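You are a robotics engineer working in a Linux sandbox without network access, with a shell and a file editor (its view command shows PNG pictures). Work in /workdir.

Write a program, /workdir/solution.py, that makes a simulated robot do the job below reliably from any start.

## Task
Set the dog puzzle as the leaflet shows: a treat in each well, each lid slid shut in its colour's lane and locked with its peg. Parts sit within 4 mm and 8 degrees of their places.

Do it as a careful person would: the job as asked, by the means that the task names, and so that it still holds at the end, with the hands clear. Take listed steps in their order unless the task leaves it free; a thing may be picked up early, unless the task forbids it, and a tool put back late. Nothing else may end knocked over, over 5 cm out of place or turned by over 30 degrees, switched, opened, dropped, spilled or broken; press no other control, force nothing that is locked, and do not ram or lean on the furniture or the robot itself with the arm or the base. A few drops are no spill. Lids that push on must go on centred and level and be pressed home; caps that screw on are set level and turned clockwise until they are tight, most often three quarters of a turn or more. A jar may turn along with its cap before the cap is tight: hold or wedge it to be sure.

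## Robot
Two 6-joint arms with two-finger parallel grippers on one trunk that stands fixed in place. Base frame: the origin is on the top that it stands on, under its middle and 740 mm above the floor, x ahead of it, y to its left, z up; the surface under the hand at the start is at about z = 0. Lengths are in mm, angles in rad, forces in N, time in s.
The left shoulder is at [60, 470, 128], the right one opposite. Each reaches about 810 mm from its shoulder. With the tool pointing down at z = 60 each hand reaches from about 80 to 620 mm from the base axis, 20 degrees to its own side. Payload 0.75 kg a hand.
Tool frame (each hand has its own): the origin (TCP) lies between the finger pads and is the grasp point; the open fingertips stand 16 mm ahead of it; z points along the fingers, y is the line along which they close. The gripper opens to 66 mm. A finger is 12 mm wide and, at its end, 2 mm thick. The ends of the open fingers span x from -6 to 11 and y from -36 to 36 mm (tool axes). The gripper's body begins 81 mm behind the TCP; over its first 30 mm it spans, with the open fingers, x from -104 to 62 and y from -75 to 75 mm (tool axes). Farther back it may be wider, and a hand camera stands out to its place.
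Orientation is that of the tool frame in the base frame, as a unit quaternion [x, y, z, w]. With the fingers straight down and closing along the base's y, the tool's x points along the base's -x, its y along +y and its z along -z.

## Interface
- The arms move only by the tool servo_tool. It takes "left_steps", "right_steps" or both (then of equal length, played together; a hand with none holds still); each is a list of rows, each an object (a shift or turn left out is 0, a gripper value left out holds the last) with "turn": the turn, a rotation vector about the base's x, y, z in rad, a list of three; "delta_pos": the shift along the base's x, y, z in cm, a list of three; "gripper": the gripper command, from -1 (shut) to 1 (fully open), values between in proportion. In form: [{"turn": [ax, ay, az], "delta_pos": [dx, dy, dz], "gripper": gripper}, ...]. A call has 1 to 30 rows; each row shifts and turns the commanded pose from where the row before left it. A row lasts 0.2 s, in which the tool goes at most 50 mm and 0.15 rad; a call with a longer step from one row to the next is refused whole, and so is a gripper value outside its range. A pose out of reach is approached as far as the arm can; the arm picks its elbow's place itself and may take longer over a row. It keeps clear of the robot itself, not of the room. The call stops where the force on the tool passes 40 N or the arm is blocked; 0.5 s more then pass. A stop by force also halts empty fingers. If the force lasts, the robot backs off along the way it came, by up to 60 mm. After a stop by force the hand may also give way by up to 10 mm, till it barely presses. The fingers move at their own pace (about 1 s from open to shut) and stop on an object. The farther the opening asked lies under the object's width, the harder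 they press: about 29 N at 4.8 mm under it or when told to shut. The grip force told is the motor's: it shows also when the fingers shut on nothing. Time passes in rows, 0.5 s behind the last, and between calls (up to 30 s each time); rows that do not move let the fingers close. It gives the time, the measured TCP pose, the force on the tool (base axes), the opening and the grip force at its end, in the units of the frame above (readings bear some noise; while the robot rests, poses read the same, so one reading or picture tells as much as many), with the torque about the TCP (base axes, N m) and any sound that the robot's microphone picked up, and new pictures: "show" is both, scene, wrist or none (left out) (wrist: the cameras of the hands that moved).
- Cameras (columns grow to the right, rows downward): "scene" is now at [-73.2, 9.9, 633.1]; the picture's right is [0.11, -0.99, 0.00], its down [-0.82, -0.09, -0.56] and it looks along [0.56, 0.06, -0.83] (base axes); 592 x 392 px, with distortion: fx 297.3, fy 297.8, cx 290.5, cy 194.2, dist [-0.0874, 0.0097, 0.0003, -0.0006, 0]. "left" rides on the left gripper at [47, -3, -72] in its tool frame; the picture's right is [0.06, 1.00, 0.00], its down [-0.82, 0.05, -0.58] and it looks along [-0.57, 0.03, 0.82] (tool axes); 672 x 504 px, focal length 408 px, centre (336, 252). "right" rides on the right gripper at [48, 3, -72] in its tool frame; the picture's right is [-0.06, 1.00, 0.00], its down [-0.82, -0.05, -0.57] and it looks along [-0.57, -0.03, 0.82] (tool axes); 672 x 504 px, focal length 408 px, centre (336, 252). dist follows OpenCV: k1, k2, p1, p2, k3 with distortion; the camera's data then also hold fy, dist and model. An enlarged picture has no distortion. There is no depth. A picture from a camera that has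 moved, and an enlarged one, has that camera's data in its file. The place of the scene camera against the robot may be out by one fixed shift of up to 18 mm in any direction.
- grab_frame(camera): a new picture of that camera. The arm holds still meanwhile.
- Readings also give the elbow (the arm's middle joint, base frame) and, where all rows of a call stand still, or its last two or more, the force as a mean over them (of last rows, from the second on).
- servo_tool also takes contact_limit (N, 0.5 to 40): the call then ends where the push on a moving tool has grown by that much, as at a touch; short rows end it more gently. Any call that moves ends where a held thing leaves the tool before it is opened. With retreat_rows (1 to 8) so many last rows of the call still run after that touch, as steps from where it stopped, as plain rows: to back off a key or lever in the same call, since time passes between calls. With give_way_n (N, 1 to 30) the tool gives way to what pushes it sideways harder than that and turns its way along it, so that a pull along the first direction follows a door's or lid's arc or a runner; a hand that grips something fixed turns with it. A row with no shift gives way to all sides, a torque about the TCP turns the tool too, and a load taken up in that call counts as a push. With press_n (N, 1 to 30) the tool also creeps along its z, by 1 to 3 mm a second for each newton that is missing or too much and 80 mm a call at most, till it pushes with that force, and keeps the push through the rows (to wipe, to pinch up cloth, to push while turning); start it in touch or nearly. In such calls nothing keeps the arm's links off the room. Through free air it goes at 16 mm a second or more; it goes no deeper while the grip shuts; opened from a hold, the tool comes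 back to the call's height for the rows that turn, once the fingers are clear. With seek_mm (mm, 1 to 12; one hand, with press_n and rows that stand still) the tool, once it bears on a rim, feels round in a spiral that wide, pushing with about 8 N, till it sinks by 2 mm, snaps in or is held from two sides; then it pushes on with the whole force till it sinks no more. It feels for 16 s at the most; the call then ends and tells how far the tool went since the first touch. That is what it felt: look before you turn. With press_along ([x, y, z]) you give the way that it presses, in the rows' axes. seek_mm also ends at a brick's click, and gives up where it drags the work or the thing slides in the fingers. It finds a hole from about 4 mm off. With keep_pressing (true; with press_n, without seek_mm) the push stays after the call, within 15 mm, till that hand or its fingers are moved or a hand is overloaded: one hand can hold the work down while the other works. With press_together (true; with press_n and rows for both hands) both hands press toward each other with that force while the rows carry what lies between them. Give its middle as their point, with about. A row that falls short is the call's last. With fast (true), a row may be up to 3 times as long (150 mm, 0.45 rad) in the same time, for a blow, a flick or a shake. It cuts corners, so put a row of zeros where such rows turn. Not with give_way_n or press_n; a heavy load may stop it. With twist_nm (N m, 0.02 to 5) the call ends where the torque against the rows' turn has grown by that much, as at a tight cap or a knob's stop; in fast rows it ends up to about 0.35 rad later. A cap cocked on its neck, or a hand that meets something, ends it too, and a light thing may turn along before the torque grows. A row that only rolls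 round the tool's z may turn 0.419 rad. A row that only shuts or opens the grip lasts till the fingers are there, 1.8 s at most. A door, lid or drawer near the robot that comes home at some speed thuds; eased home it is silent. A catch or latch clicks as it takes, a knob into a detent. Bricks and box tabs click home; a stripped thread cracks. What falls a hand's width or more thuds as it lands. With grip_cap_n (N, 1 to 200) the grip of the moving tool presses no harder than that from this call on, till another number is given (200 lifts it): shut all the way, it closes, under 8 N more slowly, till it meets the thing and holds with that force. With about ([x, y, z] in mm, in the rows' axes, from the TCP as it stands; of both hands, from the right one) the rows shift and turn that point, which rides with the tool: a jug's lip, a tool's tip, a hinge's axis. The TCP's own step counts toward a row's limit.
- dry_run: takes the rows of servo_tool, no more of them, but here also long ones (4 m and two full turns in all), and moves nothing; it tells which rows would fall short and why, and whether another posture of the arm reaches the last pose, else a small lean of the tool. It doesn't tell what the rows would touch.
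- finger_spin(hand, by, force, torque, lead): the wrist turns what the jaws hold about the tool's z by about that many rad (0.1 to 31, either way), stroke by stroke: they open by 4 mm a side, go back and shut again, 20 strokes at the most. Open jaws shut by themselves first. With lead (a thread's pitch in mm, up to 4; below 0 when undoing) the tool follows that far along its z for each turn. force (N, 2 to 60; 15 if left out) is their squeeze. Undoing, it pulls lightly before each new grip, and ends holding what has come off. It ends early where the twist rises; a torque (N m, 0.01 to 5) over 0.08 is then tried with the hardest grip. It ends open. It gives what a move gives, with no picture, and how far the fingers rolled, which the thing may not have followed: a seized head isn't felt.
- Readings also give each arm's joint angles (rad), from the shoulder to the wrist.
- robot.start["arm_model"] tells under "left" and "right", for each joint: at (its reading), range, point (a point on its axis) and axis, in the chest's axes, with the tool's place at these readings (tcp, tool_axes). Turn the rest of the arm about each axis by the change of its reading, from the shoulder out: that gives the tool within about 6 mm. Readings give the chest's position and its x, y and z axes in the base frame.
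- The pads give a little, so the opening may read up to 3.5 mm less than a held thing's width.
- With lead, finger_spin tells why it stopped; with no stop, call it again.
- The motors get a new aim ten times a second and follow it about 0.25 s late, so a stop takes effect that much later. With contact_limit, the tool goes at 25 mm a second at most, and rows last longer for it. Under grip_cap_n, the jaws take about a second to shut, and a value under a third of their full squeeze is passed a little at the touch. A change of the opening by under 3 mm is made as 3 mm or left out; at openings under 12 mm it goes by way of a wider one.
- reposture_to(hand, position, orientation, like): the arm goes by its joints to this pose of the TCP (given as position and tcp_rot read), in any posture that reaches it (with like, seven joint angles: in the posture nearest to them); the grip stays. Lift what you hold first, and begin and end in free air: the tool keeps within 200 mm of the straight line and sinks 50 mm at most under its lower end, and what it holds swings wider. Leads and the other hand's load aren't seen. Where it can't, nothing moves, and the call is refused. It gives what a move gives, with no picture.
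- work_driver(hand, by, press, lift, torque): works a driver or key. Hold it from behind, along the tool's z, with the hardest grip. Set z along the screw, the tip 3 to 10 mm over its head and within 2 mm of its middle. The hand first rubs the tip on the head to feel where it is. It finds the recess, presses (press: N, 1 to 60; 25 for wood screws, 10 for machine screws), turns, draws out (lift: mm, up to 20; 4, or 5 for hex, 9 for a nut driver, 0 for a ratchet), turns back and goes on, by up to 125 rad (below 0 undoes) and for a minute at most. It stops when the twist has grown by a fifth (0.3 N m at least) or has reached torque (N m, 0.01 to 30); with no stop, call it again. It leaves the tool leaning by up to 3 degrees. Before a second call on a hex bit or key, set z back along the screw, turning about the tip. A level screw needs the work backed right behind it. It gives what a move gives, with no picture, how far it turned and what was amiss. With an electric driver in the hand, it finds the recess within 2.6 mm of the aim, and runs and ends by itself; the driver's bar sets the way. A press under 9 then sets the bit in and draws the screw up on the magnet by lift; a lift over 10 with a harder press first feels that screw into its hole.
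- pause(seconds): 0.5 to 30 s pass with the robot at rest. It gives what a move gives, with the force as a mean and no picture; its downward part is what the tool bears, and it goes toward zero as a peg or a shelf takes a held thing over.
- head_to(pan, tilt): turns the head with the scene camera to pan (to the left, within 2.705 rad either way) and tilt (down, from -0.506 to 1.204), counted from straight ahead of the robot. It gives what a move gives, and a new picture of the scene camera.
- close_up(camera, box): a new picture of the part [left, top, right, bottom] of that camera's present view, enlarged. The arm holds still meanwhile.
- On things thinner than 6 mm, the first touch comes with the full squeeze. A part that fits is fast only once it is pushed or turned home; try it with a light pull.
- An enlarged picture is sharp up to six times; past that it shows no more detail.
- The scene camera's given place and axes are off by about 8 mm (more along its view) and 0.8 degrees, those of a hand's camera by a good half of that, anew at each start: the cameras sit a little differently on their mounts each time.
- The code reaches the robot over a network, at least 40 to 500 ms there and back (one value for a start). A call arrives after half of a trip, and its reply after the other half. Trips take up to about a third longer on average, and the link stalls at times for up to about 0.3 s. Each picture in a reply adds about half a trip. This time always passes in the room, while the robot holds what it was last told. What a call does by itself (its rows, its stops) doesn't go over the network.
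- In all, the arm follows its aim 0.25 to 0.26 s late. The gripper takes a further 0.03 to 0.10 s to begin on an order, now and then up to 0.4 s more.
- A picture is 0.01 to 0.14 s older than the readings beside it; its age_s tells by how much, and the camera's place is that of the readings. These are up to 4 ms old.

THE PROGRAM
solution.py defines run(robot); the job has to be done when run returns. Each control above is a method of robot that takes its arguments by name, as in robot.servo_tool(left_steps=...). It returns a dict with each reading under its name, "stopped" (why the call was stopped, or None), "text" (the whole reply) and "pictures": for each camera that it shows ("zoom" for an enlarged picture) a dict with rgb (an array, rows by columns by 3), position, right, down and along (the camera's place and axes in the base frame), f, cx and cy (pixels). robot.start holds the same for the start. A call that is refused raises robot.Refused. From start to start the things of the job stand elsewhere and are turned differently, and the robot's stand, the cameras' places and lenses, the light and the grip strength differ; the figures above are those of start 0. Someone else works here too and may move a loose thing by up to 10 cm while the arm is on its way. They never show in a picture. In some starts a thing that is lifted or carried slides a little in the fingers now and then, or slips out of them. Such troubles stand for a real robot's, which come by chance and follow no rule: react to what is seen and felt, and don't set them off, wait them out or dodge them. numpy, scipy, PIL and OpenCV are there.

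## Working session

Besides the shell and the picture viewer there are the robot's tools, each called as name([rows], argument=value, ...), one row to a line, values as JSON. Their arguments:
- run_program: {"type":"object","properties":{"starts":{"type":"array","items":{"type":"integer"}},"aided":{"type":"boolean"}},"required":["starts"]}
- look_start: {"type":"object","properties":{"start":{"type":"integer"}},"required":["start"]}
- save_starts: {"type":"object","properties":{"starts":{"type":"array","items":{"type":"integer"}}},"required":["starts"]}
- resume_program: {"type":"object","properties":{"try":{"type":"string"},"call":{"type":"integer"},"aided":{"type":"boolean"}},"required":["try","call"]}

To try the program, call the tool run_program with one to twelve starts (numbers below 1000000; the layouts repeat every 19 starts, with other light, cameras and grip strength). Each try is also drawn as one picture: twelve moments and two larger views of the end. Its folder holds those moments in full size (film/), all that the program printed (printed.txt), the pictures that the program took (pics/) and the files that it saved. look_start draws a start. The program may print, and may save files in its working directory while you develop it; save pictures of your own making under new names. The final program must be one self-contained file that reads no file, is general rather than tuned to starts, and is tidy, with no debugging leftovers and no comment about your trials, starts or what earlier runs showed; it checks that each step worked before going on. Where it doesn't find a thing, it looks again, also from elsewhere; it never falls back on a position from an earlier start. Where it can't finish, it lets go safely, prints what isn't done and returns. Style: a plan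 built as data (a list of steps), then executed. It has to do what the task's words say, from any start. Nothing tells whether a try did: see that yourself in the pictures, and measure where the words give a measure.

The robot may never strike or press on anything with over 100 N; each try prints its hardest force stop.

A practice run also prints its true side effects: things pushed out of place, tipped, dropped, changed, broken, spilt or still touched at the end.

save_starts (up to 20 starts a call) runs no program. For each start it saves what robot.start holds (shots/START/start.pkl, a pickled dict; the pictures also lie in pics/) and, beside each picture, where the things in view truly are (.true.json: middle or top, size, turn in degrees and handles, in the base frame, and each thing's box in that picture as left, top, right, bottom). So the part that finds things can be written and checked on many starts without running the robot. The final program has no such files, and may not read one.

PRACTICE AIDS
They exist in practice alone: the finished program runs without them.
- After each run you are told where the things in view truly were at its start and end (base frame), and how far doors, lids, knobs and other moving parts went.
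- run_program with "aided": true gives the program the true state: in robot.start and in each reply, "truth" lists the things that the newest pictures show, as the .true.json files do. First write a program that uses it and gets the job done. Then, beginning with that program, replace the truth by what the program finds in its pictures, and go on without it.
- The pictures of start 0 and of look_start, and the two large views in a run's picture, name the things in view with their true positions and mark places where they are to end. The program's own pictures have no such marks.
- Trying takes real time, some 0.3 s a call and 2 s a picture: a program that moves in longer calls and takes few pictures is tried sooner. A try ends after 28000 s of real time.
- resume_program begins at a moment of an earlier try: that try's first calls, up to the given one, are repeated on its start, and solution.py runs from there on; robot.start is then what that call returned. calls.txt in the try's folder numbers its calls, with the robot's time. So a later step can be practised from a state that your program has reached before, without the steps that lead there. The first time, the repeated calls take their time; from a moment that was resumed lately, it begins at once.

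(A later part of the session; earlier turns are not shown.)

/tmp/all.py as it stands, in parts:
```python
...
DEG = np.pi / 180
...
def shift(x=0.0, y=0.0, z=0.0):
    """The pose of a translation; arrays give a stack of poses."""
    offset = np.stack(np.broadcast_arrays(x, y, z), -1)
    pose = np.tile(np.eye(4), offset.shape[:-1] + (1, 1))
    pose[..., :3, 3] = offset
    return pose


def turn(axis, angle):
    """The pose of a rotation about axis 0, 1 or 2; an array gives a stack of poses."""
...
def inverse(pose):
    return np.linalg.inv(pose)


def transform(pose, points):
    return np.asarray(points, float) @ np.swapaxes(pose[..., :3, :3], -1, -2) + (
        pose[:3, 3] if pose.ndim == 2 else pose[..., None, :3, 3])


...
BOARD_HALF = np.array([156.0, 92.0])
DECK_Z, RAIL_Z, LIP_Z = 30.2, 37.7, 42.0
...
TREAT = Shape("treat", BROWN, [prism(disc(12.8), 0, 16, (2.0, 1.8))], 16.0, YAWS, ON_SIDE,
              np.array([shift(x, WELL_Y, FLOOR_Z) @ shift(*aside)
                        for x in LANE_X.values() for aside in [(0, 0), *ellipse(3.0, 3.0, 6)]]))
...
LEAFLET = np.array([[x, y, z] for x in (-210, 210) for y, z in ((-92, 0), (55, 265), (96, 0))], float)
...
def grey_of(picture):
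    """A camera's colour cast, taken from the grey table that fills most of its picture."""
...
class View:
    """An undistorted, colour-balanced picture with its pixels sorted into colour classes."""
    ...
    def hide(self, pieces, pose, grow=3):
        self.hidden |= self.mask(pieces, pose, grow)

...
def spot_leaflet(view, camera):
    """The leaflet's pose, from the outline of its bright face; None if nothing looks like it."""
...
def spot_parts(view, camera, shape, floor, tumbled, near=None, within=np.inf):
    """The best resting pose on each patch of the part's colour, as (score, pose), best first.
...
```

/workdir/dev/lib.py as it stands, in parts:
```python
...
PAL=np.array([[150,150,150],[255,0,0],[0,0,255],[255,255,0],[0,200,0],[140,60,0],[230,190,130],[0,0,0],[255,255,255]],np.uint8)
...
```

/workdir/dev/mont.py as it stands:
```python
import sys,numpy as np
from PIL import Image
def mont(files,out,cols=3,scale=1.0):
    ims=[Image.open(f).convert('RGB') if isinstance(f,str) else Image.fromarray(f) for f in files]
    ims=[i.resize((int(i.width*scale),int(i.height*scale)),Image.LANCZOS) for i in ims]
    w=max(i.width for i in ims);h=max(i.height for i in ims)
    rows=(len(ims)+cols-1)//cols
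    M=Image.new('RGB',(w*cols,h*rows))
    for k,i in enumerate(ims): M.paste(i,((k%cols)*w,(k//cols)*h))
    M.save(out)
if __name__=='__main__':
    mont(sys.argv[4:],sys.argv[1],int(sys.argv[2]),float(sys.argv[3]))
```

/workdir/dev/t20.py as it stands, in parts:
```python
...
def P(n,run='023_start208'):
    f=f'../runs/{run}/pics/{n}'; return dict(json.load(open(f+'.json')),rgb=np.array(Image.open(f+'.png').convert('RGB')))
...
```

run_program(starts=[524,525,526,527,528,529,530,531,532,533,534,535])

```text
start 524: the program ran to its end; ended at 1090 s after 603 calls; force stops 0; side effects: none; picture: runs/039_start524/film.png
truly, at the start (base frame, mm): dog puzzle board middle [360.0, -49.0, 21.0], turned -88.0 degrees; dog treat middle [354.0, -341.0, 12.0], turned -85.0 degrees; red sliding lid middle [116.0, -17.0, 16.0], turned 48.0 degrees; round peg middle [270.0, -376.0, 26.0], turned -54.0 degrees; dog treat middle [360.0, -400.0, 12.0], turned -85.0 degrees; blue sliding lid middle [291.0, 211.0, 16.0], turned 61.0 degrees; square peg middle [216.0, 76.0, 26.0], turned -104.0 degrees; dog treat middle [414.0, -335.0, 12.0], turned -85.0 degrees; yellow sliding lid middle [147.0, 296.0, 16.0], turned 68.0 degrees; six-sided peg middle [520.0, -304.0, 26.0], turned 81.0 degrees; dog treat middle [419.0, -395.0, 12.0], turned -85.0 degrees; green sliding lid middle [501.0, -28.0, 16.0], turned 6.0 degrees; oval peg middle [174.0, -169.0, 26.0], turned 143.0 degrees; treat dish middle [387.0, -368.0, 4.0], turned -85.0 degrees
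truly, at the end (base frame, mm): dog puzzle board middle [360.0, -49.0, 21.0], turned -88.0 degrees; red sliding lid middle [406.0, 64.0, 46.0], turned -88.0 degrees; round peg middle [355.0, 63.0, 36.0], turned 107.0 degrees; blue sliding lid middle [409.0, -10.0, 46.0], turned 92.0 degrees; square peg middle [358.0, -11.0, 36.0], turned -88.0 degrees; yellow sliding lid middle [411.0, -86.0, 46.0], turned -88.0 degrees; six-sided peg middle [361.0, -87.0, 36.0], turned -29.0 degrees; green sliding lid middle [414.0, -160.0, 46.0], turned 92.0 degrees; oval peg middle [363.0, -161.0, 36.0], turned 93.0 degrees; treat dish middle [387.0, -368.0, 4.0], turned -85.0 degrees
The puzzle is set.

start 525: the program ran to its end; ended at 930 s after 510 calls; force stops 0; side effects: none; picture: runs/039_start525/film.png
truly, at the start (base frame, mm): dog puzzle board middle [172.0, 13.0, 21.0], turned 91.0 degrees; dog treat middle [301.0, -215.0, 12.0], turned -118.0 degrees; red sliding lid middle [368.0, 35.0, 16.0], turned -94.0 degrees; round peg middle [415.0, -116.0, 26.0], turned -133.0 degrees; dog treat middle [273.0, -268.0, 12.0], turned -118.0 degrees; blue sliding lid middle [130.0, 301.0, 16.0], turned -85.0 degrees; square peg middle [437.0, 180.0, 26.0], turned -43.0 degrees; dog treat middle [354.0, -243.0, 12.0], turned -118.0 degrees; yellow sliding lid middle [428.0, 350.0, 16.0], turned -24.0 degrees; six-sided peg middle [481.0, -251.0, 26.0], turned 34.0 degrees; dog treat middle [326.0, -296.0, 12.0], turned -118.0 degrees; green sliding lid middle [332.0, 203.0, 16.0], turned -88.0 degrees; oval peg middle [309.0, 326.0, 26.0], turned -115.0 degrees; treat dish middle [313.0, -256.0, 4.0], turned -118.0 degrees; leaflet middle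 [668.0, 12.0, 133.0], turned -89.0 degrees
truly, at the end (base frame, mm): dog puzzle board middle [171.0, 13.0, 21.0], turned 91.0 degrees; dog treat middle [125.0, -99.0, 18.0], turned -134.0 degrees; red sliding lid middle [123.0, -101.0, 46.0], turned -89.0 degrees; round peg middle [174.0, -99.0, 36.0], turned 62.0 degrees; blue sliding lid middle [122.0, -26.0, 46.0], turned 91.0 degrees; square peg middle [172.0, -24.0, 36.0], turned -179.0 degrees; yellow sliding lid middle [121.0, 49.0, 46.0], turned -89.0 degrees; six-sided peg middle [172.0, 50.0, 36.0], turned 150.0 degrees; green sliding lid middle [120.0, 124.0, 46.0], turned -89.0 degrees; oval peg middle [170.0, 125.0, 36.0], turned 91.0 degrees; treat dish middle [313.0, -255.0, 4.0], turned -118.0 degrees
The puzzle is set.

start 526: the program ran to its end; ended at 1013 s after 624 calls; force stops 0; side effects: none; picture: runs/039_start526/film.png
truly, at the start (base frame, mm): dog puzzle board middle [320.0, -99.0, 21.0], turned 8.0 degrees; dog treat middle [385.0, -311.0, 12.0], turned -92.0 degrees; red sliding lid middle [240.0, 117.0, 16.0], turned -47.0 degrees; round peg middle [289.0, -359.0, 26.0], turned -25.0 degrees; dog treat middle [383.0, -371.0, 12.0], turned -92.0 degrees; blue sliding lid middle [399.0, 163.0, 16.0], turned -29.0 degrees; square peg middle [80.0, 26.0, 26.0], turned -20.0 degrees; dog treat middle [445.0, -313.0, 12.0], turned -92.0 degrees; yellow sliding lid middle [293.0, 395.0, 16.0], turned -86.0 degrees; six-sided peg middle [520.0, -275.0, 26.0], turned -178.0 degrees; dog treat middle [443.0, -373.0, 12.0], turned -92.0 degrees; green sliding lid middle [149.0, 315.0, 16.0], turned 64.0 degrees; oval peg middle [406.0, 81.0, 26.0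], turned -127.0 degrees; treat dish middle [414.0, -342.0, 4.0], turned -92.0 degrees; leaflet middle [653.0, -127.0, 133.0], turned -92.0 degrees
truly, at the end (base frame, mm): dog puzzle board middle [320.0, -99.0, 21.0], turned 8.0 degrees; dog treat middle [201.0, -69.0, 18.0], turned 7.0 degrees; red sliding lid middle [201.0, -66.0, 46.0], turned -172.0 degrees; round peg middle [209.0, -116.0, 36.0], turned 45.0 degrees; dog treat middle [350.0, -46.0, 18.0], turned 81.0 degrees; blue sliding lid middle [275.0, -55.0, 46.0], turned 8.0 degrees; square peg middle [283.0, -106.0, 36.0], turned 98.0 degrees; dog treat middle [275.0, -58.0, 18.0], turned 35.0 degrees; yellow sliding lid middle [350.0, -45.0, 46.0], turned -172.0 degrees; six-sided peg middle [357.0, -96.0, 36.0], turned 128.0 degrees; dog treat middle [425.0, -36.0, 18.0], turned 81.0 degrees; green sliding lid middle [424.0, -34.0, 46.0], turned 8.0 degrees; oval peg middle [431.0, -84.0, 36.0], turned -170.0 degrees; treat dish middle [414.0, -342.0, 4.0], turned -92.0 degrees
The puzzle is set.

start 527: the program ran to its end; ended at 1123 s after 624 calls; force stops 0; side effects: none; picture: runs/039_start527/film.png
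truly, at the start (base frame, mm): dog puzzle board middle [323.0, -36.0, 21.0], turned -94.0 degrees; dog treat middle [246.0, -295.0, 12.0], turned -91.0 degrees; red sliding lid middle [510.0, 284.0, 16.0], turned 174.0 degrees; round peg middle [184.0, -137.0, 26.0], turned -77.0 degrees; dog treat middle [245.0, -355.0, 12.0], turned -91.0 degrees; blue sliding lid middle [116.0, 32.0, 16.0], turned 33.0 degrees; square peg middle [401.0, 217.0, 26.0], turned -69.0 degrees; dog treat middle [306.0, -296.0, 12.0], turned -91.0 degrees; yellow sliding lid middle [503.0, 82.0, 16.0], turned -34.0 degrees; six-sided peg middle [512.0, -143.0, 26.0], turned -156.0 degrees; dog treat middle [305.0, -356.0, 12.0], turned -91.0 degrees; green sliding lid middle [412.0, 366.0, 16.0], turned 98.0 degrees; oval peg middle [313.0, 178.0, 26.0], turned 63.0 degrees; treat dish middle [276.0, -326.0, 4.0], turned -91.0 degrees; leaflet middle [658.0, -31.0, 133.0], turned -91.0 degrees
truly, at the end (base frame, mm): dog puzzle board middle [322.0, -35.0, 21.0], turned -94.0 degrees; red sliding lid middle [381.0, 73.0, 46.0], turned 86.0 degrees; round peg middle [330.0, 77.0, 36.0], turned -78.0 degrees; blue sliding lid middle [375.0, -2.0, 46.0], turned 86.0 degrees; square peg middle [324.0, 2.0, 36.0], turned -4.0 degrees; yellow sliding lid middle [369.0, -76.0, 46.0], turned -94.0 degrees; six-sided peg middle [318.0, -73.0, 36.0], turned -35.0 degrees; green sliding lid middle [364.0, -151.0, 46.0], turned -94.0 degrees; oval peg middle [313.0, -148.0, 36.0], turned 85.0 degrees; treat dish middle [276.0, -326.0, 4.0], turned -91.0 degrees
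The puzzle is set.

start 528: the program ran to its end; ended at 1066 s after 550 calls; force stops 0; side effects: none; picture: runs/039_start528/film.png
truly, at the start (base frame, mm): dog puzzle board middle [409.0, 5.0, 21.0], turned 84.0 degrees; dog treat middle [315.0, -298.0, 12.0], turned -77.0 degrees; red sliding lid middle [242.0, 203.0, 16.0], turned -69.0 degrees; round peg middle [204.0, -359.0, 26.0], turned 97.0 degrees; dog treat middle [328.0, -356.0, 12.0], turned -77.0 degrees; blue sliding lid middle [164.0, 110.0, 16.0], turned -106.0 degrees; square peg middle [195.0, -21.0, 26.0], turned -103.0 degrees; dog treat middle [373.0, -284.0, 12.0], turned -77.0 degrees; yellow sliding lid middle [351.0, 294.0, 16.0], turned 95.0 degrees; six-sided peg middle [514.0, -296.0, 26.0], turned 160.0 degrees; dog treat middle [387.0, -342.0, 12.0], turned -77.0 degrees; green sliding lid middle [140.0, 263.0, 16.0], turned -32.0 degrees; oval peg middle [502.0, 357.0, 26.0], turned -64.0 degrees; leaflet middle [645.0, 27.0, 133.0], turned -93.0 degrees; treat dish middle [351.0, -320.0, 4.0], turned -77.0 degrees
truly, at the end (base frame, mm): dog puzzle board middle [409.0, 5.0, 21.0], turned 84.0 degrees; dog treat middle [358.0, -26.0, 18.0], turned -111.0 degrees; red sliding lid middle [348.0, -101.0, 46.0], turned 84.0 degrees; round peg middle [398.0, -106.0, 36.0], turned -133.0 degrees; dog treat middle [365.0, 48.0, 18.0], turned -113.0 degrees; blue sliding lid middle [355.0, -27.0, 46.0], turned -96.0 degrees; square peg middle [405.0, -33.0, 36.0], turned -96.0 degrees; dog treat middle [349.0, -102.0, 18.0], turned 172.0 degrees; yellow sliding lid middle [363.0, 47.0, 46.0], turned 84.0 degrees; six-sided peg middle [413.0,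 42.0, 36.0], turned -156.0 degrees; dog treat middle [387.0, -342.0, 12.0], turned -77.0 degrees; green sliding lid middle [140.0, 263.0, 16.0], turned -32.0 degrees; oval peg middle [502.0, 357.0, 26.0], turned -64.0 degrees; treat dish middle [351.0, -320.0, 4.0], turned -77.0 degrees
While trying to put a treat into the yellow lane's well: the dog treat is not where it was.
While trying to put a treat into the yellow lane's well: no hand can take the dog treat where it lies.
While trying to put a treat into the yellow lane's well: no hand can take the dog treat where it lies.
While trying to put a treat into the yellow lane's well: no hand can take the dog treat where it lies.
While trying to put a treat into the green lane's well: no hand can take the dog treat where it lies.
While trying to put a treat into the green lane's well: no hand can take the dog treat where it lies.
While trying to put a treat into the green lane's well: no hand can take the dog treat where it lies.
While trying to put a treat into the green lane's well: no hand can take the dog treat where it lies.
While trying to put a treat into the green lane's well: no hand can take the dog treat where it lies.
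While trying to put a treat into the green lane's well: no hand can take the dog treat where it lies.
While trying to put a treat into the green lane's well: no hand can take the dog treat where it lies.
While trying to put a treat into the green lane's well: no hand can take the dog treat where it lies.
While trying to put a treat into the green lane's well: no hand can take the dog treat where it lies.
While trying to put a treat into the green lane's well: no hand can take the dog treat where it lies.
While trying to put a treat into the green lane's well: no hand can take the dog treat where it lies.
While trying to put a treat into the green lane's well: no hand can take the dog treat where it lies.
While trying to put a treat into the green lane's well: no hand can take the dog treat where it lies.
While trying to put a treat into the green lane's well: no hand can take the dog treat where it lies.
Not done: put a treat into the green lane's well; lay the green lid into its lane; slide the green lid shut; lock the green lid with its peg.

start 529: the program ran to its end; ended at 1030 s after 582 calls; force stops 0; side effects: none; picture: runs/039_start529/film.png
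truly, at the start (base frame, mm): dog puzzle board middle [359.0, 36.0, 21.0], turned 73.0 degrees; dog treat middle [392.0, -231.0, 12.0], turned -71.0 degrees; red sliding lid middle [406.0, 338.0, 16.0], turned -77.0 degrees; round peg middle [303.0, -182.0, 26.0], turned 106.0 degrees; dog treat middle [412.0, -288.0, 12.0], turned -71.0 degrees; blue sliding lid middle [160.0, 342.0, 16.0], turned 71.0 degrees; square peg middle [113.0, 171.0, 26.0], turned 146.0 degrees; dog treat middle [449.0, -212.0, 12.0], turned -71.0 degrees; yellow sliding lid middle [314.0, 448.0, 16.0], turned 113.0 degrees; six-sided peg middle [116.0, -125.0, 26.0], turned -58.0 degrees; dog treat middle [469.0, -268.0, 12.0], turned -71.0 degrees; green sliding lid middle [258.0, 349.0, 16.0], turned 149.0 degrees; oval peg middle [353.0, 251.0, 26.0], turned 172.0 degrees; treat dish middle [430.0, -250.0, 4.0], turned -71.0 degrees; leaflet middle [608.0, 68.0, 133.0], turned -91.0 degrees
truly, at the end (base frame, mm): dog puzzle board middle [358.0, 37.0, 21.0], turned 73.0 degrees; red sliding lid middle [277.0, -56.0, 46.0], turned -107.0 degrees; round peg middle [326.0, -72.0, 36.0], turned 180.0 degrees; blue sliding lid middle [300.0, 16.0, 46.0], turned -107.0 degrees; square peg middle [348.0, 1.0, 36.0], turned -17.0 degrees; dog treat middle [280.0, -56.0, 18.0], turned -61.0 degrees; yellow sliding lid middle [321.0, 87.0, 46.0], turned 73.0 degrees; six-sided peg middle [370.0, 72.0, 36.0], turned 13.0 degrees; green sliding lid middle [343.0, 158.0, 46.0], turned 73.0 degrees; oval peg middle [392.0, 144.0, 36.0], turned -106.0 degrees; treat dish middle [430.0, -250.0, 4.0], turned -71.0 degrees
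The puzzle is set.

start 530: the program ran to its end; ended at 1005 s after 647 calls; force stops 0; side effects: none; picture: runs/039_start530/film.png
truly, at the start (base frame, mm): dog puzzle board middle [341.0, -11.0, 21.0], turned 4.0 degrees; dog treat middle [307.0, -289.0, 12.0], turned -103.0 degrees; red sliding lid middle [344.0, 206.0, 16.0], turned 160.0 degrees; round peg middle [188.0, -175.0, 26.0], turned -147.0 degrees; dog treat middle [293.0, -347.0, 12.0], turned -103.0 degrees; blue sliding lid middle [430.0, 293.0, 16.0], turned 155.0 degrees; square peg middle [470.0, 158.0, 26.0], turned -74.0 degrees; dog treat middle [365.0, -303.0, 12.0], turned -103.0 degrees; yellow sliding lid middle [161.0, 322.0, 16.0], turned -23.0 degrees; six-sided peg middle [323.0, -199.0, 26.0], turned -63.0 degrees; dog treat middle [352.0, -361.0, 12.0], turned -103.0 degrees; green sliding lid middle [249.0, 345.0, 16.0], turned -12.0 degrees; oval peg middle [301.0, 129.0, 26.0], turned 121.0 degrees; treat dish middle [329.0, -325.0, 4.0], turned -103.0 degrees; leaflet middle [628.0, -57.0, 133.0], turned -89.0 degrees
truly, at the end (base frame, mm): dog puzzle board middle [341.0, -11.0, 21.0], turned 4.0 degrees; dog treat middle [225.0, 27.0, 18.0], turned -150.0 degrees; red sliding lid middle [225.0, 31.0, 46.0], turned -176.0 degrees; round peg middle [229.0, -20.0, 36.0], turned -97.0 degrees; blue sliding lid middle [300.0, 36.0, 46.0], turned -176.0 degrees; square peg middle [304.0, -14.0, 36.0], turned -86.0 degrees; dog treat middle [300.0, 35.0, 18.0], turned -130.0 degrees; yellow sliding lid middle [374.0, 42.0, 46.0], turned -176.0 degrees; six-sided peg middle [379.0, -9.0, 36.0], turned 4.0 degrees; green sliding lid middle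 [451.0, 47.0, 46.0], turned -176.0 degrees; oval peg middle [453.0, -4.0, 36.0], turned 4.0 degrees; treat dish middle [329.0, -325.0, 4.0], turned -103.0 degrees
The puzzle is set.

start 531: the program ran to its end; ended at 952 s after 598 calls; force stops 0; side effects: none; picture: runs/039_start531/film.png
truly, at the start (base frame, mm): dog puzzle board middle [268.0, 47.0, 21.0], turned 22.0 degrees; dog treat middle [325.0, -173.0, 12.0], turned -94.0 degrees; red sliding lid middle [368.0, 291.0, 16.0], turned -143.0 degrees; round peg middle [469.0, -221.0, 26.0], turned -168.0 degrees; dog treat middle [321.0, -233.0, 12.0], turned -94.0 degrees; blue sliding lid middle [232.0, 351.0, 16.0], turned 131.0 degrees; square peg middle [40.0, 153.0, 26.0], turned -108.0 degrees; dog treat middle [385.0, -177.0, 12.0], turned -94.0 degrees; yellow sliding lid middle [353.0, 406.0, 16.0], turned -37.0 degrees; six-sided peg middle [144.0, -319.0, 26.0], turned -10.0 degrees; dog treat middle [381.0, -237.0, 12.0], turned -94.0 degrees; green sliding lid middle [486.0, 335.0, 16.0], turned -151.0 degrees; oval peg middle [274.0, 258.0, 26.0], turned 75.0 degrees; treat dish middle [353.0, -205.0, 4.0], turned -94.0 degrees; leaflet middle [618.0, 28.0, 133.0], turned -92.0 degrees
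truly, at the end (base frame, mm): dog puzzle board middle [268.0, 47.0, 21.0], turned 22.0 degrees; dog treat middle [146.0, 50.0, 18.0], turned -162.0 degrees; red sliding lid middle [146.0, 51.0, 46.0], turned 22.0 degrees; round peg middle [165.0, 3.0, 36.0], turned -116.0 degrees; dog treat middle [285.0, 105.0, 18.0], turned -61.0 degrees; blue sliding lid middle [215.0, 79.0, 46.0], turned 22.0 degrees; square peg middle [234.0, 33.0, 36.0], turned -158.0 degrees; dog treat middle [217.0, 77.0, 18.0], turned 49.0 degrees; yellow sliding lid middle [285.0, 108.0, 46.0], turned 22.0 degrees; six-sided peg middle [303.0, 60.0, 36.0], turned -158.0 degrees; dog treat middle [355.0, 133.0, 18.0], turned -39.0 degrees; green sliding lid middle [354.0, 136.0, 46.0], turned 22.0 degrees; oval peg middle [373.0, 88.0, 36.0], turned 22.0 degrees; treat dish middle [353.0, -205.0, 4.0], turned -94.0 degrees
The puzzle is set.

start 532: the program ran to its end; ended at 1120 s after 619 calls; force stops 0; side effects: none; picture: runs/039_start532/film.png
truly, at the start (base frame, mm): dog puzzle board middle [366.0, -55.0, 21.0], turned -100.0 degrees; dog treat middle [376.0, -308.0, 12.0], turned -124.0 degrees; red sliding lid middle [547.0, 329.0, 16.0], turned 119.0 degrees; round peg middle [95.0, -77.0, 26.0], turned -64.0 degrees; dog treat middle [343.0, -358.0, 12.0], turned -124.0 degrees; blue sliding lid middle [135.0, 270.0, 16.0], turned -102.0 degrees; square peg middle [296.0, 231.0, 26.0], turned -22.0 degrees; dog treat middle [426.0, -341.0, 12.0], turned -124.0 degrees; yellow sliding lid middle [178.0, -65.0, 16.0], turned -33.0 degrees; six-sided peg middle [135.0, -152.0, 26.0], turned 75.0 degrees; dog treat middle [392.0, -391.0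, 12.0], turned -124.0 degrees; green sliding lid middle [194.0, 104.0, 16.0], turned 29.0 degrees; oval peg middle [386.0, 209.0, 26.0], turned -101.0 degrees; treat dish middle [384.0, -349.0, 4.0], turned -124.0 degrees; leaflet middle [646.0, 12.0, 133.0], turned -97.0 degrees
truly, at the end (base frame, mm): dog puzzle board middle [367.0, -55.0, 21.0], turned -100.0 degrees; red sliding lid middle [435.0, 49.0, 46.0], turned -100.0 degrees; round peg middle [385.0, 56.0, 36.0], turned -45.0 degrees; blue sliding lid middle [423.0, -27.0, 46.0], turned 80.0 degrees; square peg middle [372.0, -17.0, 36.0], turned -10.0 degrees; yellow sliding lid middle [410.0, -100.0, 46.0], turned -100.0 degrees; six-sided peg middle [360.0, -92.0, 36.0], turned -40.0 degrees; dog treat middle [395.0, -174.0, 18.0], turned -91.0 degrees; green sliding lid middle [397.0, -174.0, 46.0], turned 80.0 degrees; oval peg middle [348.0, -165.0, 36.0], turned -100.0 degrees; treat dish middle [384.0, -349.0, 4.0], turned -124.0 degrees
While trying to lay the green lid into its lane: the green lid is not where it was.
The puzzle is set.

start 533: the program ran to its end; ended at 1193 s after 655 calls; force stops 0; side effects: none; picture: runs/039_start533/film.png
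truly, at the start (base frame, mm): dog puzzle board middle [325.0, 127.0, 21.0], turned -89.0 degrees; dog treat middle [333.0, -144.0, 12.0], turned -59.0 degrees; red sliding lid middle [207.0, 349.0, 16.0], turned 61.0 degrees; round peg middle [148.0, -213.0, 26.0], turned 40.0 degrees; dog treat middle [364.0, -196.0, 12.0], turned -59.0 degrees; blue sliding lid middle [384.0, 376.0, 16.0], turned -124.0 degrees; square peg middle [311.0, 399.0, 26.0], turned 78.0 degrees; dog treat middle [385.0, -113.0, 12.0], turned -59.0 degrees; yellow sliding lid middle [133.0, 172.0, 16.0], turned 20.0 degrees; six-sided peg middle [436.0, -288.0, 26.0], turned 102.0 degrees; dog treat middle [415.0, -165.0, 12.0], turned -59.0 degrees; green sliding lid middle [439.0, 488.0, 16.0], turned -81.0 degrees; oval peg middle [217.0, 528.0, 26.0], turned 107.0 degrees; treat dish middle [374.0, -155.0, 4.0], turned -59.0 degrees; leaflet middle [569.0, 204.0, 133.0], turned -96.0 degrees
truly, at the end (base frame, mm): dog puzzle board middle [325.0, 127.0, 21.0], turned -89.0 degrees; red sliding lid middle [372.0, 241.0, 46.0], turned -89.0 degrees; round peg middle [320.0, 240.0, 36.0], turned -76.0 degrees; blue sliding lid middle [374.0, 167.0, 46.0], turned -89.0 degrees; square peg middle [323.0, 165.0, 36.0], turned 1.0 degrees; yellow sliding lid middle [376.0, 91.0, 46.0], turned 91.0 degrees; six-sided peg middle [325.0, 90.0, 36.0], turned -88.0 degrees; green sliding lid middle [378.0, 16.0, 46.0], turned -89.0 degrees; oval peg middle [327.0, 15.0, 36.0], turned -88.0 degrees; leaflet middle [569.0, 204.0, 133.0], turned -96.0 degrees; treat dish middle [374.0, -155.0, 4.0], turned -59.0 degrees
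The puzzle is set.

start 534: the program ran to its end; ended at 1009 s after 563 calls; force stops 0; side effects: none; picture: runs/039_start534/film.png
truly, at the start (base frame, mm): dog puzzle board middle [251.0, -2.0, 21.0], turned -15.0 degrees; dog treat middle [377.0, -257.0, 12.0], turned -97.0 degrees; red sliding lid middle [303.0, 280.0, 16.0], turned -100.0 degrees; round peg middle [160.0, -174.0, 26.0], turned 167.0 degrees; dog treat middle [370.0, -317.0, 12.0], turned -97.0 degrees; blue sliding lid middle [568.0, 229.0, 16.0], turned -64.0 degrees; square peg middle [334.0, 350.0, 26.0], turned -115.0 degrees; dog treat middle [437.0, -264.0, 12.0], turned -97.0 degrees; yellow sliding lid middle [137.0, 274.0, 16.0], turned -4.0 degrees; six-sided peg middle [298.0, -176.0, 26.0], turned -93.0 degrees; dog treat middle [430.0, -324.0, 12.0], turned -97.0 degrees; green sliding lid middle [375.0, 186.0, 16.0], turned 24.0 degrees; oval peg middle [444.0, 243.0, 26.0], turned -144.0 degrees; treat dish middle [403.0, -291.0, 4.0], turned -97.0 degrees; leaflet middle [637.0, -56.0, 133.0], turned -100.0 degrees
truly, at the end (base frame, mm): dog puzzle board middle [251.0, -2.0, 21.0], turned -15.0 degrees; dog treat middle [154.0, 73.0, 18.0], turned -114.0 degrees; red sliding lid middle [155.0, 75.0, 46.0], turned -15.0 degrees; round peg middle [142.0, 25.0, 36.0], turned -160.0 degrees; dog treat middle [300.0, 35.0, 18.0], turned -124.0 degrees; blue sliding lid middle [228.0, 56.0, 46.0], turned -15.0 degrees; square peg middle [214.0, 7.0, 36.0], turned -105.0 degrees; dog treat middle [228.0, 54.0, 18.0], turned -170.0 degrees; yellow sliding lid middle [300.0, 37.0, 46.0], turned 165.0 degrees; six-sided peg middle [286.0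, -13.0, 36.0], turned -75.0 degrees; dog treat middle [371.0, 15.0, 18.0], turned 67.0 degrees; green sliding lid middle [373.0, 17.0, 46.0], turned -15.0 degrees; oval peg middle [359.0, -31.0, 36.0], turned 166.0 degrees; treat dish middle [403.0, -291.0, 4.0], turned -97.0 degrees
The puzzle is set.

start 535: the program ran to its end; ended at 984 s after 606 calls; force stops 0; side effects: none; picture: runs/039_start535/film.png
truly, at the start (base frame, mm): dog puzzle board middle [348.0, 52.0, 21.0], turned -87.0 degrees; dog treat middle [326.0, -209.0, 12.0], turned -74.0 degrees; red sliding lid middle [508.0, 308.0, 16.0], turned 82.0 degrees; round peg middle [188.0, -115.0, 26.0], turned 54.0 degrees; dog treat middle [342.0, -266.0, 12.0], turned -74.0 degrees; blue sliding lid middle [291.0, 490.0, 16.0], turned 17.0 degrees; square peg middle [192.0, 170.0, 26.0], turned -125.0 degrees; dog treat middle [383.0, -192.0, 12.0], turned -74.0 degrees; yellow sliding lid middle [171.0, 85.0, 16.0], turned -154.0 degrees; six-sided peg middle [484.0, -149.0, 26.0], turned 50.0 degrees; dog treat middle [400.0, -250.0, 12.0], turned -74.0 degrees; green sliding lid middle [173.0, 270.0, 16.0], turned -108.0 degrees; oval peg middle [177.0, -1.0, 26.0], turned 75.0 degrees; treat dish middle [363.0, -229.0, 4.0], turned -74.0 degrees; leaflet middle [650.0, -13.0, 133.0], turned -94.0 degrees
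truly, at the end (base frame, mm): dog puzzle board middle [348.0, 52.0, 21.0], turned -87.0 degrees; red sliding lid middle [392.0, 168.0, 46.0], turned 93.0 degrees; round peg middle [341.0, 165.0, 36.0], turned 66.0 degrees; blue sliding lid middle [396.0, 92.0, 46.0], turned -87.0 degrees; square peg middle [345.0, 90.0, 36.0], turned -177.0 degrees; yellow sliding lid middle [400.0, 17.0, 46.0], turned 93.0 degrees; six-sided peg middle [349.0, 15.0, 36.0], turned 93.0 degrees; green sliding lid middle [403.0, -57.0, 46.0], turned 93.0 degrees; oval peg middle [353.0, -60.0, 36.0], turned 93.0 degrees; treat dish middle [363.0, -229.0, 4.0], turned -74.0 degrees
The puzzle is set.
```

```bash
cd /workdir; p=runs/039_start528/pics; ls $p | grep scene.png | tr '\n' ' '; cat src/35_finding.py
```

```text
000_scene.png 007_scene.png 009_scene.png 044_scene.png 046_scene.png 131_scene.png 133_scene.png 134_scene.png 136_scene.png 137_scene.png 139_scene.png 140_scene.png 142_scene.png 208_scene.png 210_scene.png 211_scene.png 213_scene.png 214_scene.png 216_scene.png 217_scene.png 219_scene.png 220_scene.png 222_scene.png 223_scene.png 225_scene.png 226_scene.png 228_scene.png 229_scene.png 231_scene.png 232_scene.png 234_scene.png 235_scene.png 237_scene.png 238_scene.png 240_scene.png 241_scene.png 243_scene.png 244_scene.png 246_scene.png 247_scene.png 249_scene.png # ---------------------------------------------------------------- finding things

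def on_table(point):
    return -200 < point[0] < 740 and abs(point[1]) < 610


def spot_board(view, camera):
    """The board's rough pose, up to half a turn, from the patch of wood that has its size."""
    cell, origin = 4.0, np.array([-200.0, -700.0])
    cells = grid(np.arange(260), np.arange(350))
    pixels = view.project(transform(inverse(camera), np.c_[cells * cell + origin, np.full(len(cells), DECK_Z)]))
    labels, shown = view.lookup(view.labels, pixels), view.shows(pixels)
    wood = np.where(np.isin(labels, (WOOD, BROWN)), 1, np.where(labels == OTHER, -1, 0)) * shown
    wood, best = wood.reshape(260, 350).astype(np.float32), (0.3, None)
    offsets = grid(*[np.arange(-55, 56) * cell] * 2)
    for yaw in np.arange(0, 180, 5) * DEG:
        outside = (np.abs(offsets @ turn(2, yaw)[:2, :2]) - BOARD_HALF).max(1).reshape(111, 111)
        template = (outside < 0) / (outside < 0).sum() - ((outside > 12) & (outside < 36)) / 3000
        scores = cv2.filter2D(wood, -1, template.astype(np.float32), borderType=cv2.BORDER_CONSTANT)
        if scores.max() > best[0]:
            middle = np.array(np.unravel_index(scores.argmax(), scores.shape)) * cell + origin
            best = scores.max(), shift(*middle) @ turn(2, yaw)
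    return best[1]


def spot_leaflet(view, camera):
    """The leaflet's pose, from the outline of its bright face; None if nothing looks like it."""
    light = cv2.GaussianBlur(np.log(view.image.min(2) + 30), (0, 0), 1.2)
    foot, top = LEAFLET[0], LEAFLET[1]
    outline = [(foot * [u, 1, 1], unit(top - foot)) for u in np.linspace(-0.95, 0.95, 14)]
    outline += [((foot + v * (top - foot)) * [u, 1, 1], u * X) for u in (-1, 1) for v in np.linspace(0.04, 0.6, 7)]
    points, inward = np.array(outline).transpose(1, 0, 2)

    def score(places, depth):
        poses = inverse(camera) @ shift(places[:, 0], places[:, 1]) @ turn(2, places[:, 2])
        inner, outer = (view.project(transform(poses, points + side * depth * inward)) for side in (1, -1))
        steps = np.clip(view.lookup(light, inner) - view.lookup(light, outer), -0.2, 0.3)
        return (steps * view.shows(inner) * view.shows(outer) * (view.lookup(view.labels, outer) != DARK)).mean(1)

    places = grid(np.arange(400, 860, 12), np.arange(-450, 451, 15), np.arange(-120, -59, 4) * DEG)
    best = places[score(places, 12).argmax()]
    places = best + grid(np.arange(-14, 15, 2), np.arange(-15, 16, 3), np.arange(-4, 5) * DEG)
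    scores = score(places, 6)
    best = places[scores.argmax()]
    return shift(*best[:2]) @ turn(2, best[2]) if scores.max() > 0.08 else None


def match_silhouette(view, camera, shape, box, poses):
    """Slides the silhouette of each pose over a box of the picture; gives (score, pose) for each."""
    sight = inverse(camera)
    outlines = [view.polygons(shape.pieces, sight @ pose) for pose in poses]
    size = max(np.ptp(np.vstack(polygons), axis=0).max() for polygons in outlines)
    scale, side = 40 / size, 52
    corner = box[:2] - 0.8 * side / scale
    own = view.labels == shape.colour
    evidence = np.dstack([own, view.labels == OTHER]) & (view.hidden == 0)[..., None]
    evidence = cv2.blur(evidence.astype(np.float32), (max(1, round(1 / scale)),) * 2)
    evidence = cv2.warpAffine(evidence, np.c_[np.eye(2), -corner] * scale, (box[2:] * scale + 1.6 * side).astype(int))
    matches = []
    for pose, polygons in zip(poses, outlines):
        middle = (np.vstack(polygons).min(0) + np.vstack(polygons).max(0)) / 2
        inside = np.zeros((side, side), np.uint8)
        for polygon in polygons:
            fill(inside, (polygon - middle) * scale + side / 2)
        rim = cv2.dilate(inside, np.ones((9, 9), np.uint8)) - cv2.dilate(inside, np.ones((3, 3), np.uint8))
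        template = (np.dstack([inside - 1.5 * rim, -0.7 * inside]) / inside.sum()).astype(np.float32)
        _, score, _, place = cv2.minMaxLoc(cv2.matchTemplate(evidence, template, cv2.TM_CCORR))
        centre = transform(pose, shape.middle)
        pixel = view.project(transform(sight, centre)) + (np.array(place) + side / 2) / scale + corner - middle
        matches.append((score, shift(*view.on_level(camera, pixel, centre[2]) - centre) @ pose))
    return matches


def spot_parts(view, camera, shape, floor, tumbled, near=None, within=np.inf):
    """The best resting pose on each patch of the part's colour, as (score, pose), best first.

    floor(point) tells the height of what a part would rest on there.
    """
    own = ((view.labels == shape.colour) & (view.hidden == 0)).astype(np.uint8)
    _, _, stats, centroids = cv2.connectedComponentsWithStats(cv2.morphologyEx(own, cv2.MORPH_CLOSE, np.ones((3, 3))))
    rests, found = shape.rests(tumbled), []
    for (*box, area), centroid in zip(stats[1:], centroids[1:]):
        options = []
        for level in {floor(view.on_level(camera, centroid, z + shape.height / 2)) for z in (0, DECK_Z)}:
            point = view.on_level(camera, centroid, level + shape.height / 2)
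            scale = transform(inverse(camera), point)[2] / view.focal
            if (not 100 < area * scale**2 < 12000 or scale * view.focal < 50 or not on_table(point)
                    or (near is not None and norm(point[:2] - near[:2]) > within)):
                continue
            for _ in range(2):
                matches = match_silhouette(view, camera, shape, np.array(box), shift(*point[:2], level) @ rests)
                score, pose = max(((score - 0.05 * (tilt(pose) > 0.1), pose) for score, pose in matches), key=first)
                point = transform(pose, shape.middle)
            (left, top), (right, bottom) = np.maximum(centroid + np.array([[-45], [45]]) / scale, 0).astype(int)
            crowding = np.clip(own[top:bottom, left:right].sum() / area - 1.3, 0, 1) * (shape.kind != "treat")
            options.append((score - 0.35 * crowding - 0.3 * (abs(floor(point) - level) > 15), pose))
        found += sorted(options, key=first)[-1:]
    return sorted(found, key=first, reverse=True)
```

```bash
cd /workdir; p=runs/039_start528/pics; ls $p | grep png | awk -F_ '$1>=115 && $1<=142' | tr '\n' ' '; f=$(ls $p/1[23]*_right.png | awk -F/ '{n=substr($NF,1,3)+0} n<131' | tail -1); python dev/mont.py dev/m.png 2 0.9 $f $p/133_scene.png $p/210_scene.png $p/046_scene.png
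```

```text
119_right.png 121_right.png 127_right.png 131_scene.png 132_zoom.png 133_scene.png 134_scene.png 135_zoom.png 136_scene.png 137_scene.png 138_zoom.png 139_scene.png 140_scene.png 141_zoom.png 142_scene.png 
```

View /workdir/dev/m.png

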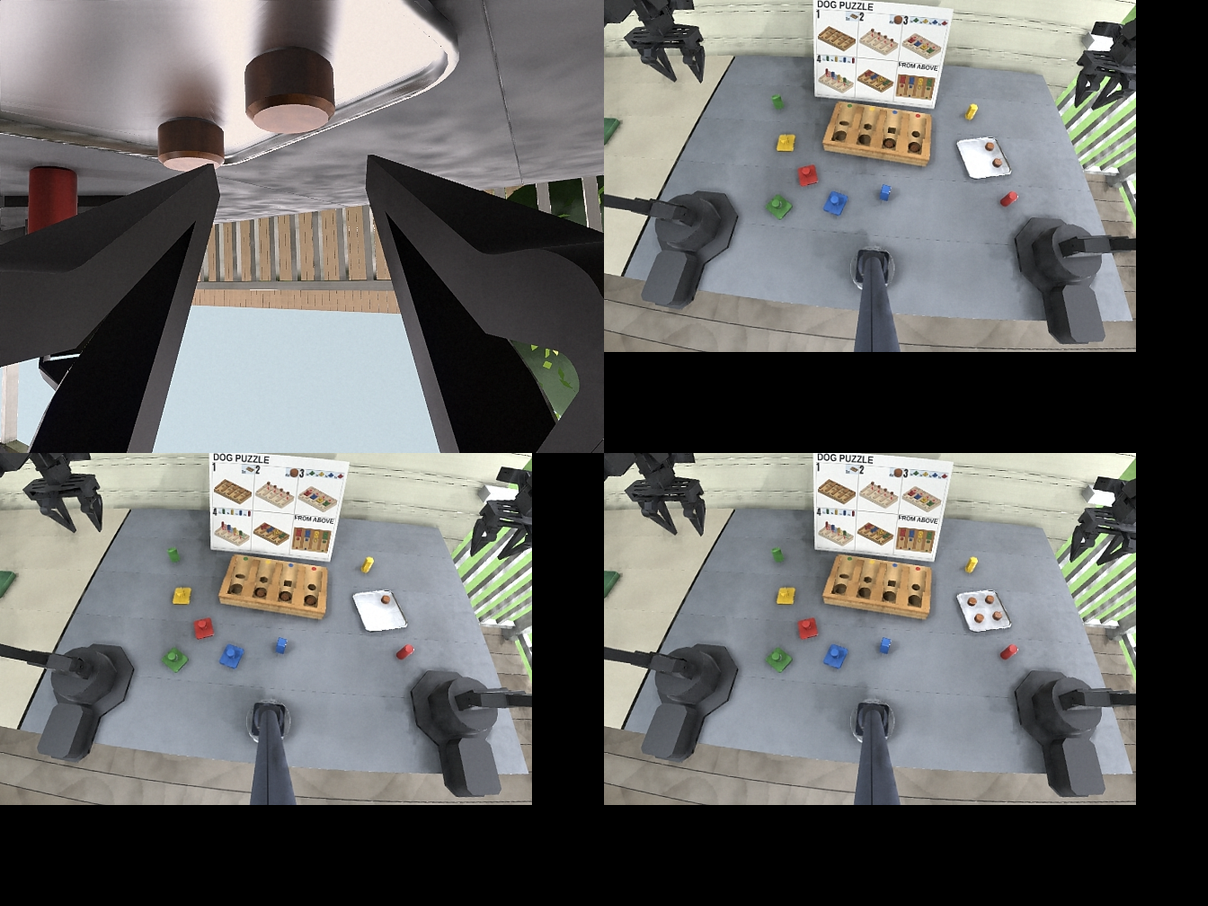

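```bash
cd /workdir; cat dev/t20.py | head -20; sed -n 1,75p src/30_vision.py
```

```text
from lib import *
import pickle,json
from PIL import Image
st=pickle.load(open('../shots/208/start.pkl','rb'))
class R: start=st
def P(n,run='023_start208'):
    f=f'../runs/{run}/pics/{n}'; return dict(json.load(open(f+'.json')),rgb=np.array(Image.open(f+'.png').convert('RGB')))
if __name__=='__main__':
  ims=[]
  for side,names in (('left',['004_left']),('right',['000_right','005_right','007_right','010_right'])):
    arm=Arm(R,side)
    for n in names:
        p=P(n); g=grey_of(p); v=View(p,g); f=fit_fingers(v,arm.eye,arm.opening)
        d=to_vector(inverse(arm.eye)@inverse(f.pose))
        print(n,g,arm.opening,f.matched,f.expected,d[:3]/DEG,d[3:])
        im=np.clip(v.image,0,255).astype(np.uint8).copy()
        for pose,c in ((inverse(arm.eye),(255,0,0)),(f.pose,(0,255,0))):
            for poly in v.polygons(finger_pieces(arm.opening),pose): cv2.polylines(im,[poly.astype(np.int32)],True,c,1)
        if n[:3] in('004','005'): ims+=[im[130:400],PAL[v.labels][130:400]]
  mont(ims,'m.png',2,1.0)
# ---------------------------------------------------------------- pictures

# Colour classes after grey balance, as ranges of hue in degrees, each with its least saturation.
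HUES = {RED: [(-20, 11, 0.33)], BROWN: [(11, 26, 0.33)], WOOD: [(26, 50, 0.25)],
        YELLOW: [(39.5, 68, 0.48), (35.5, 68, 0.7)], GREEN: [(75, 145, 0.25)], BLUE: [(200, 240, 0.27)]}
# The paints' shares of red, green and blue.
PAINTS = {RED: (0.58, 0.22, 0.20), BLUE: (0.21, 0.30, 0.49), YELLOW: (0.47, 0.39, 0.14), GREEN: (0.31, 0.45, 0.24),
          BROWN: (0.51, 0.31, 0.18)}


def likeness(image, colours):
    """How well the pixels suit each of these colour classes: from 0 to 1, and one half on its border."""
    hue, saturation, value = np.moveaxis(cv2.cvtColor(image, cv2.COLOR_RGB2HSV), -1, 0)
    hue, chroma = (hue + 60) % 360 - 60, saturation * value

    def margin(low, high, least):
        return np.min([(hue - low) / 12, (high - hue) / 12, (saturation - least) / 0.3, (chroma - 16) / 20], 0)

    return [np.clip(0.5 + np.max([margin(*span) for span in HUES[colour]], 0), 0, 1) for colour in colours]


def classify(image):
    value = np.maximum(np.maximum(image[..., 0], image[..., 1]), image[..., 2])
    labels = np.select([value < 62, value > 205], [DARK, GLARE], OTHER).astype(np.uint8)
    for colour, suits in zip(HUES, likeness(image, HUES)):
        labels[suits > 0.5] = colour
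    return labels


def grey_of(picture):
    """A camera's colour cast, taken from the grey table that fills most of its picture."""
    height, width = picture["rgb"].shape[:2]
    pixels = picture["rgb"][height // 8:-height // 8:2, width // 5:-width // 5:2].reshape(-1, 3).astype(float)
    tint = pixels / np.maximum(pixels.mean(1, keepdims=True), 1)
    lit, grey = (pixels.max(1) > 60) & (pixels.max(1) < 200), np.ones(3)
    for tolerance in (0.17, 0.08):
        near = lit & (np.abs(tint - grey).max(1) < tolerance)
        if near.sum() > 300:
            grey = np.median(tint[near], 0)
    return grey


def fill(mask, polygon):
    cv2.fillConvexPoly(mask, np.rint(polygon * 8).astype(np.int32), 1, shift=3)


class View:
    """An undistorted, colour-balanced picture with its pixels sorted into colour classes."""

    def __init__(self, picture, grey):
        rgb = np.asarray(picture["rgb"], np.float32)
        self.focal, self.centre = picture["f"], np.array([picture["cx"], picture["cy"]]) - 0.5
        if np.any(picture.get("dist", 0)):
            lens = np.array([[self.focal, 0, self.centre[0]], [0, picture["fy"], self.centre[1]], [0, 0, 1]])
            ideal = lens.copy()
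            ideal[1, 1] = self.focal
            rgb = cv2.undistort(rgb, lens, np.asarray(picture["dist"], float), None, ideal)
        self.size = np.array(rgb.shape[1::-1])
        self.read = shift(*picture["position"])
        self.read[:3, :3] = Rotation.from_matrix(np.c_[picture["right"], picture["down"], picture["along"]]).as_matrix()
        self.image = cv2.GaussianBlur(rgb / grey.astype(np.float32), (0, 0), 0.7)
        self.labels = classify(self.image)
        self.hidden = np.zeros(self.labels.shape, np.uint8)
        self.board = None           # the board's pose before the camera, where it may hide parts
        self.contrast = None

    def project(self, points):
        return points[..., :2] / np.maximum(points[..., 2:], 5.0) * self.focal + self.centre

    def ray(self, pixels):
        flat = (np.asarray(pixels, float) - self.centre) / self.focal
        return np.concatenate([flat, np.ones(flat.shape[:-1] + (1,))], -1)

    def on_level(self, camera, pixels, height):
        """Where the pixels' rays meet a level plane, for a camera at this pose."""
```

```bash
cd /workdir/dev; cat > t27.py <<'E'
from t20 import *
run='039_start528'; g=grey_of(P('000_scene',run)); print('grey',g)
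board=shift(409,5)@turn(2,84*DEG)
floor=lambda p: DECK_Z+4 if (np.abs(transform(inverse(board),p)[:2])<BOARD_HALF).all() else 0.0
ims=[]
for n in ('046_scene','133_scene','210_scene'):
    v=View(P(n,run),g); cam=v.read
    lf=spot_leaflet(v,cam); v.hide([LEAFLET],inverse(cam)@lf,0)
    print(n,[('%.2f'%s,p[:3,3].round().astype(int).tolist()) for s,p in spot_parts(v,cam,TREAT,floor,False) if s>0.15][:8])
ims=[cv2.resize(np.clip(v.image,0,255).astype(np.uint8)[100:230,230:470],None,fx=2.5,fy=2.5),cv2.resize(PAL[v.labels][100:230,230:470],None,fx=2.5,fy=2.5,interpolation=0)]
gr=grey_of(P('005_right',run)) if 0 else grey_of(P('000_right',run))
for n in ('119_right','121_right','127_right'):
    v=View(P(n,run),gr); ims+=[np.clip(v.image,0,255).astype(np.uint8)[:260,36:636],PAL[v.labels][:260,36:636]]
mont(ims,'m.png',2,0.85)
E
python t27.py
```

```text
grey [0.95 0.99 1.06]
046_scene [('0.68', [327, -311, 0]), ('0.58', [403, -357, 0]), ('0.56', [389, -297, 0]), ('0.45', [343, -369, 0]), ('0.40', [507, -127, 0])]
133_scene [('0.58', [403, -355, 0]), ('0.51', [347, -102, 34]), ('0.51', [355, -32, 34]), ('0.42', [507, -127, 0]), ('0.40', [344, -370, 0])]
210_scene [('0.61', [402, -357, 0]), ('0.54', [366, 45, 34]), ('0.51', [356, -32, 34]), ('0.49', [346, -102, 34]), ('0.38', [506, -127, 0])]
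```

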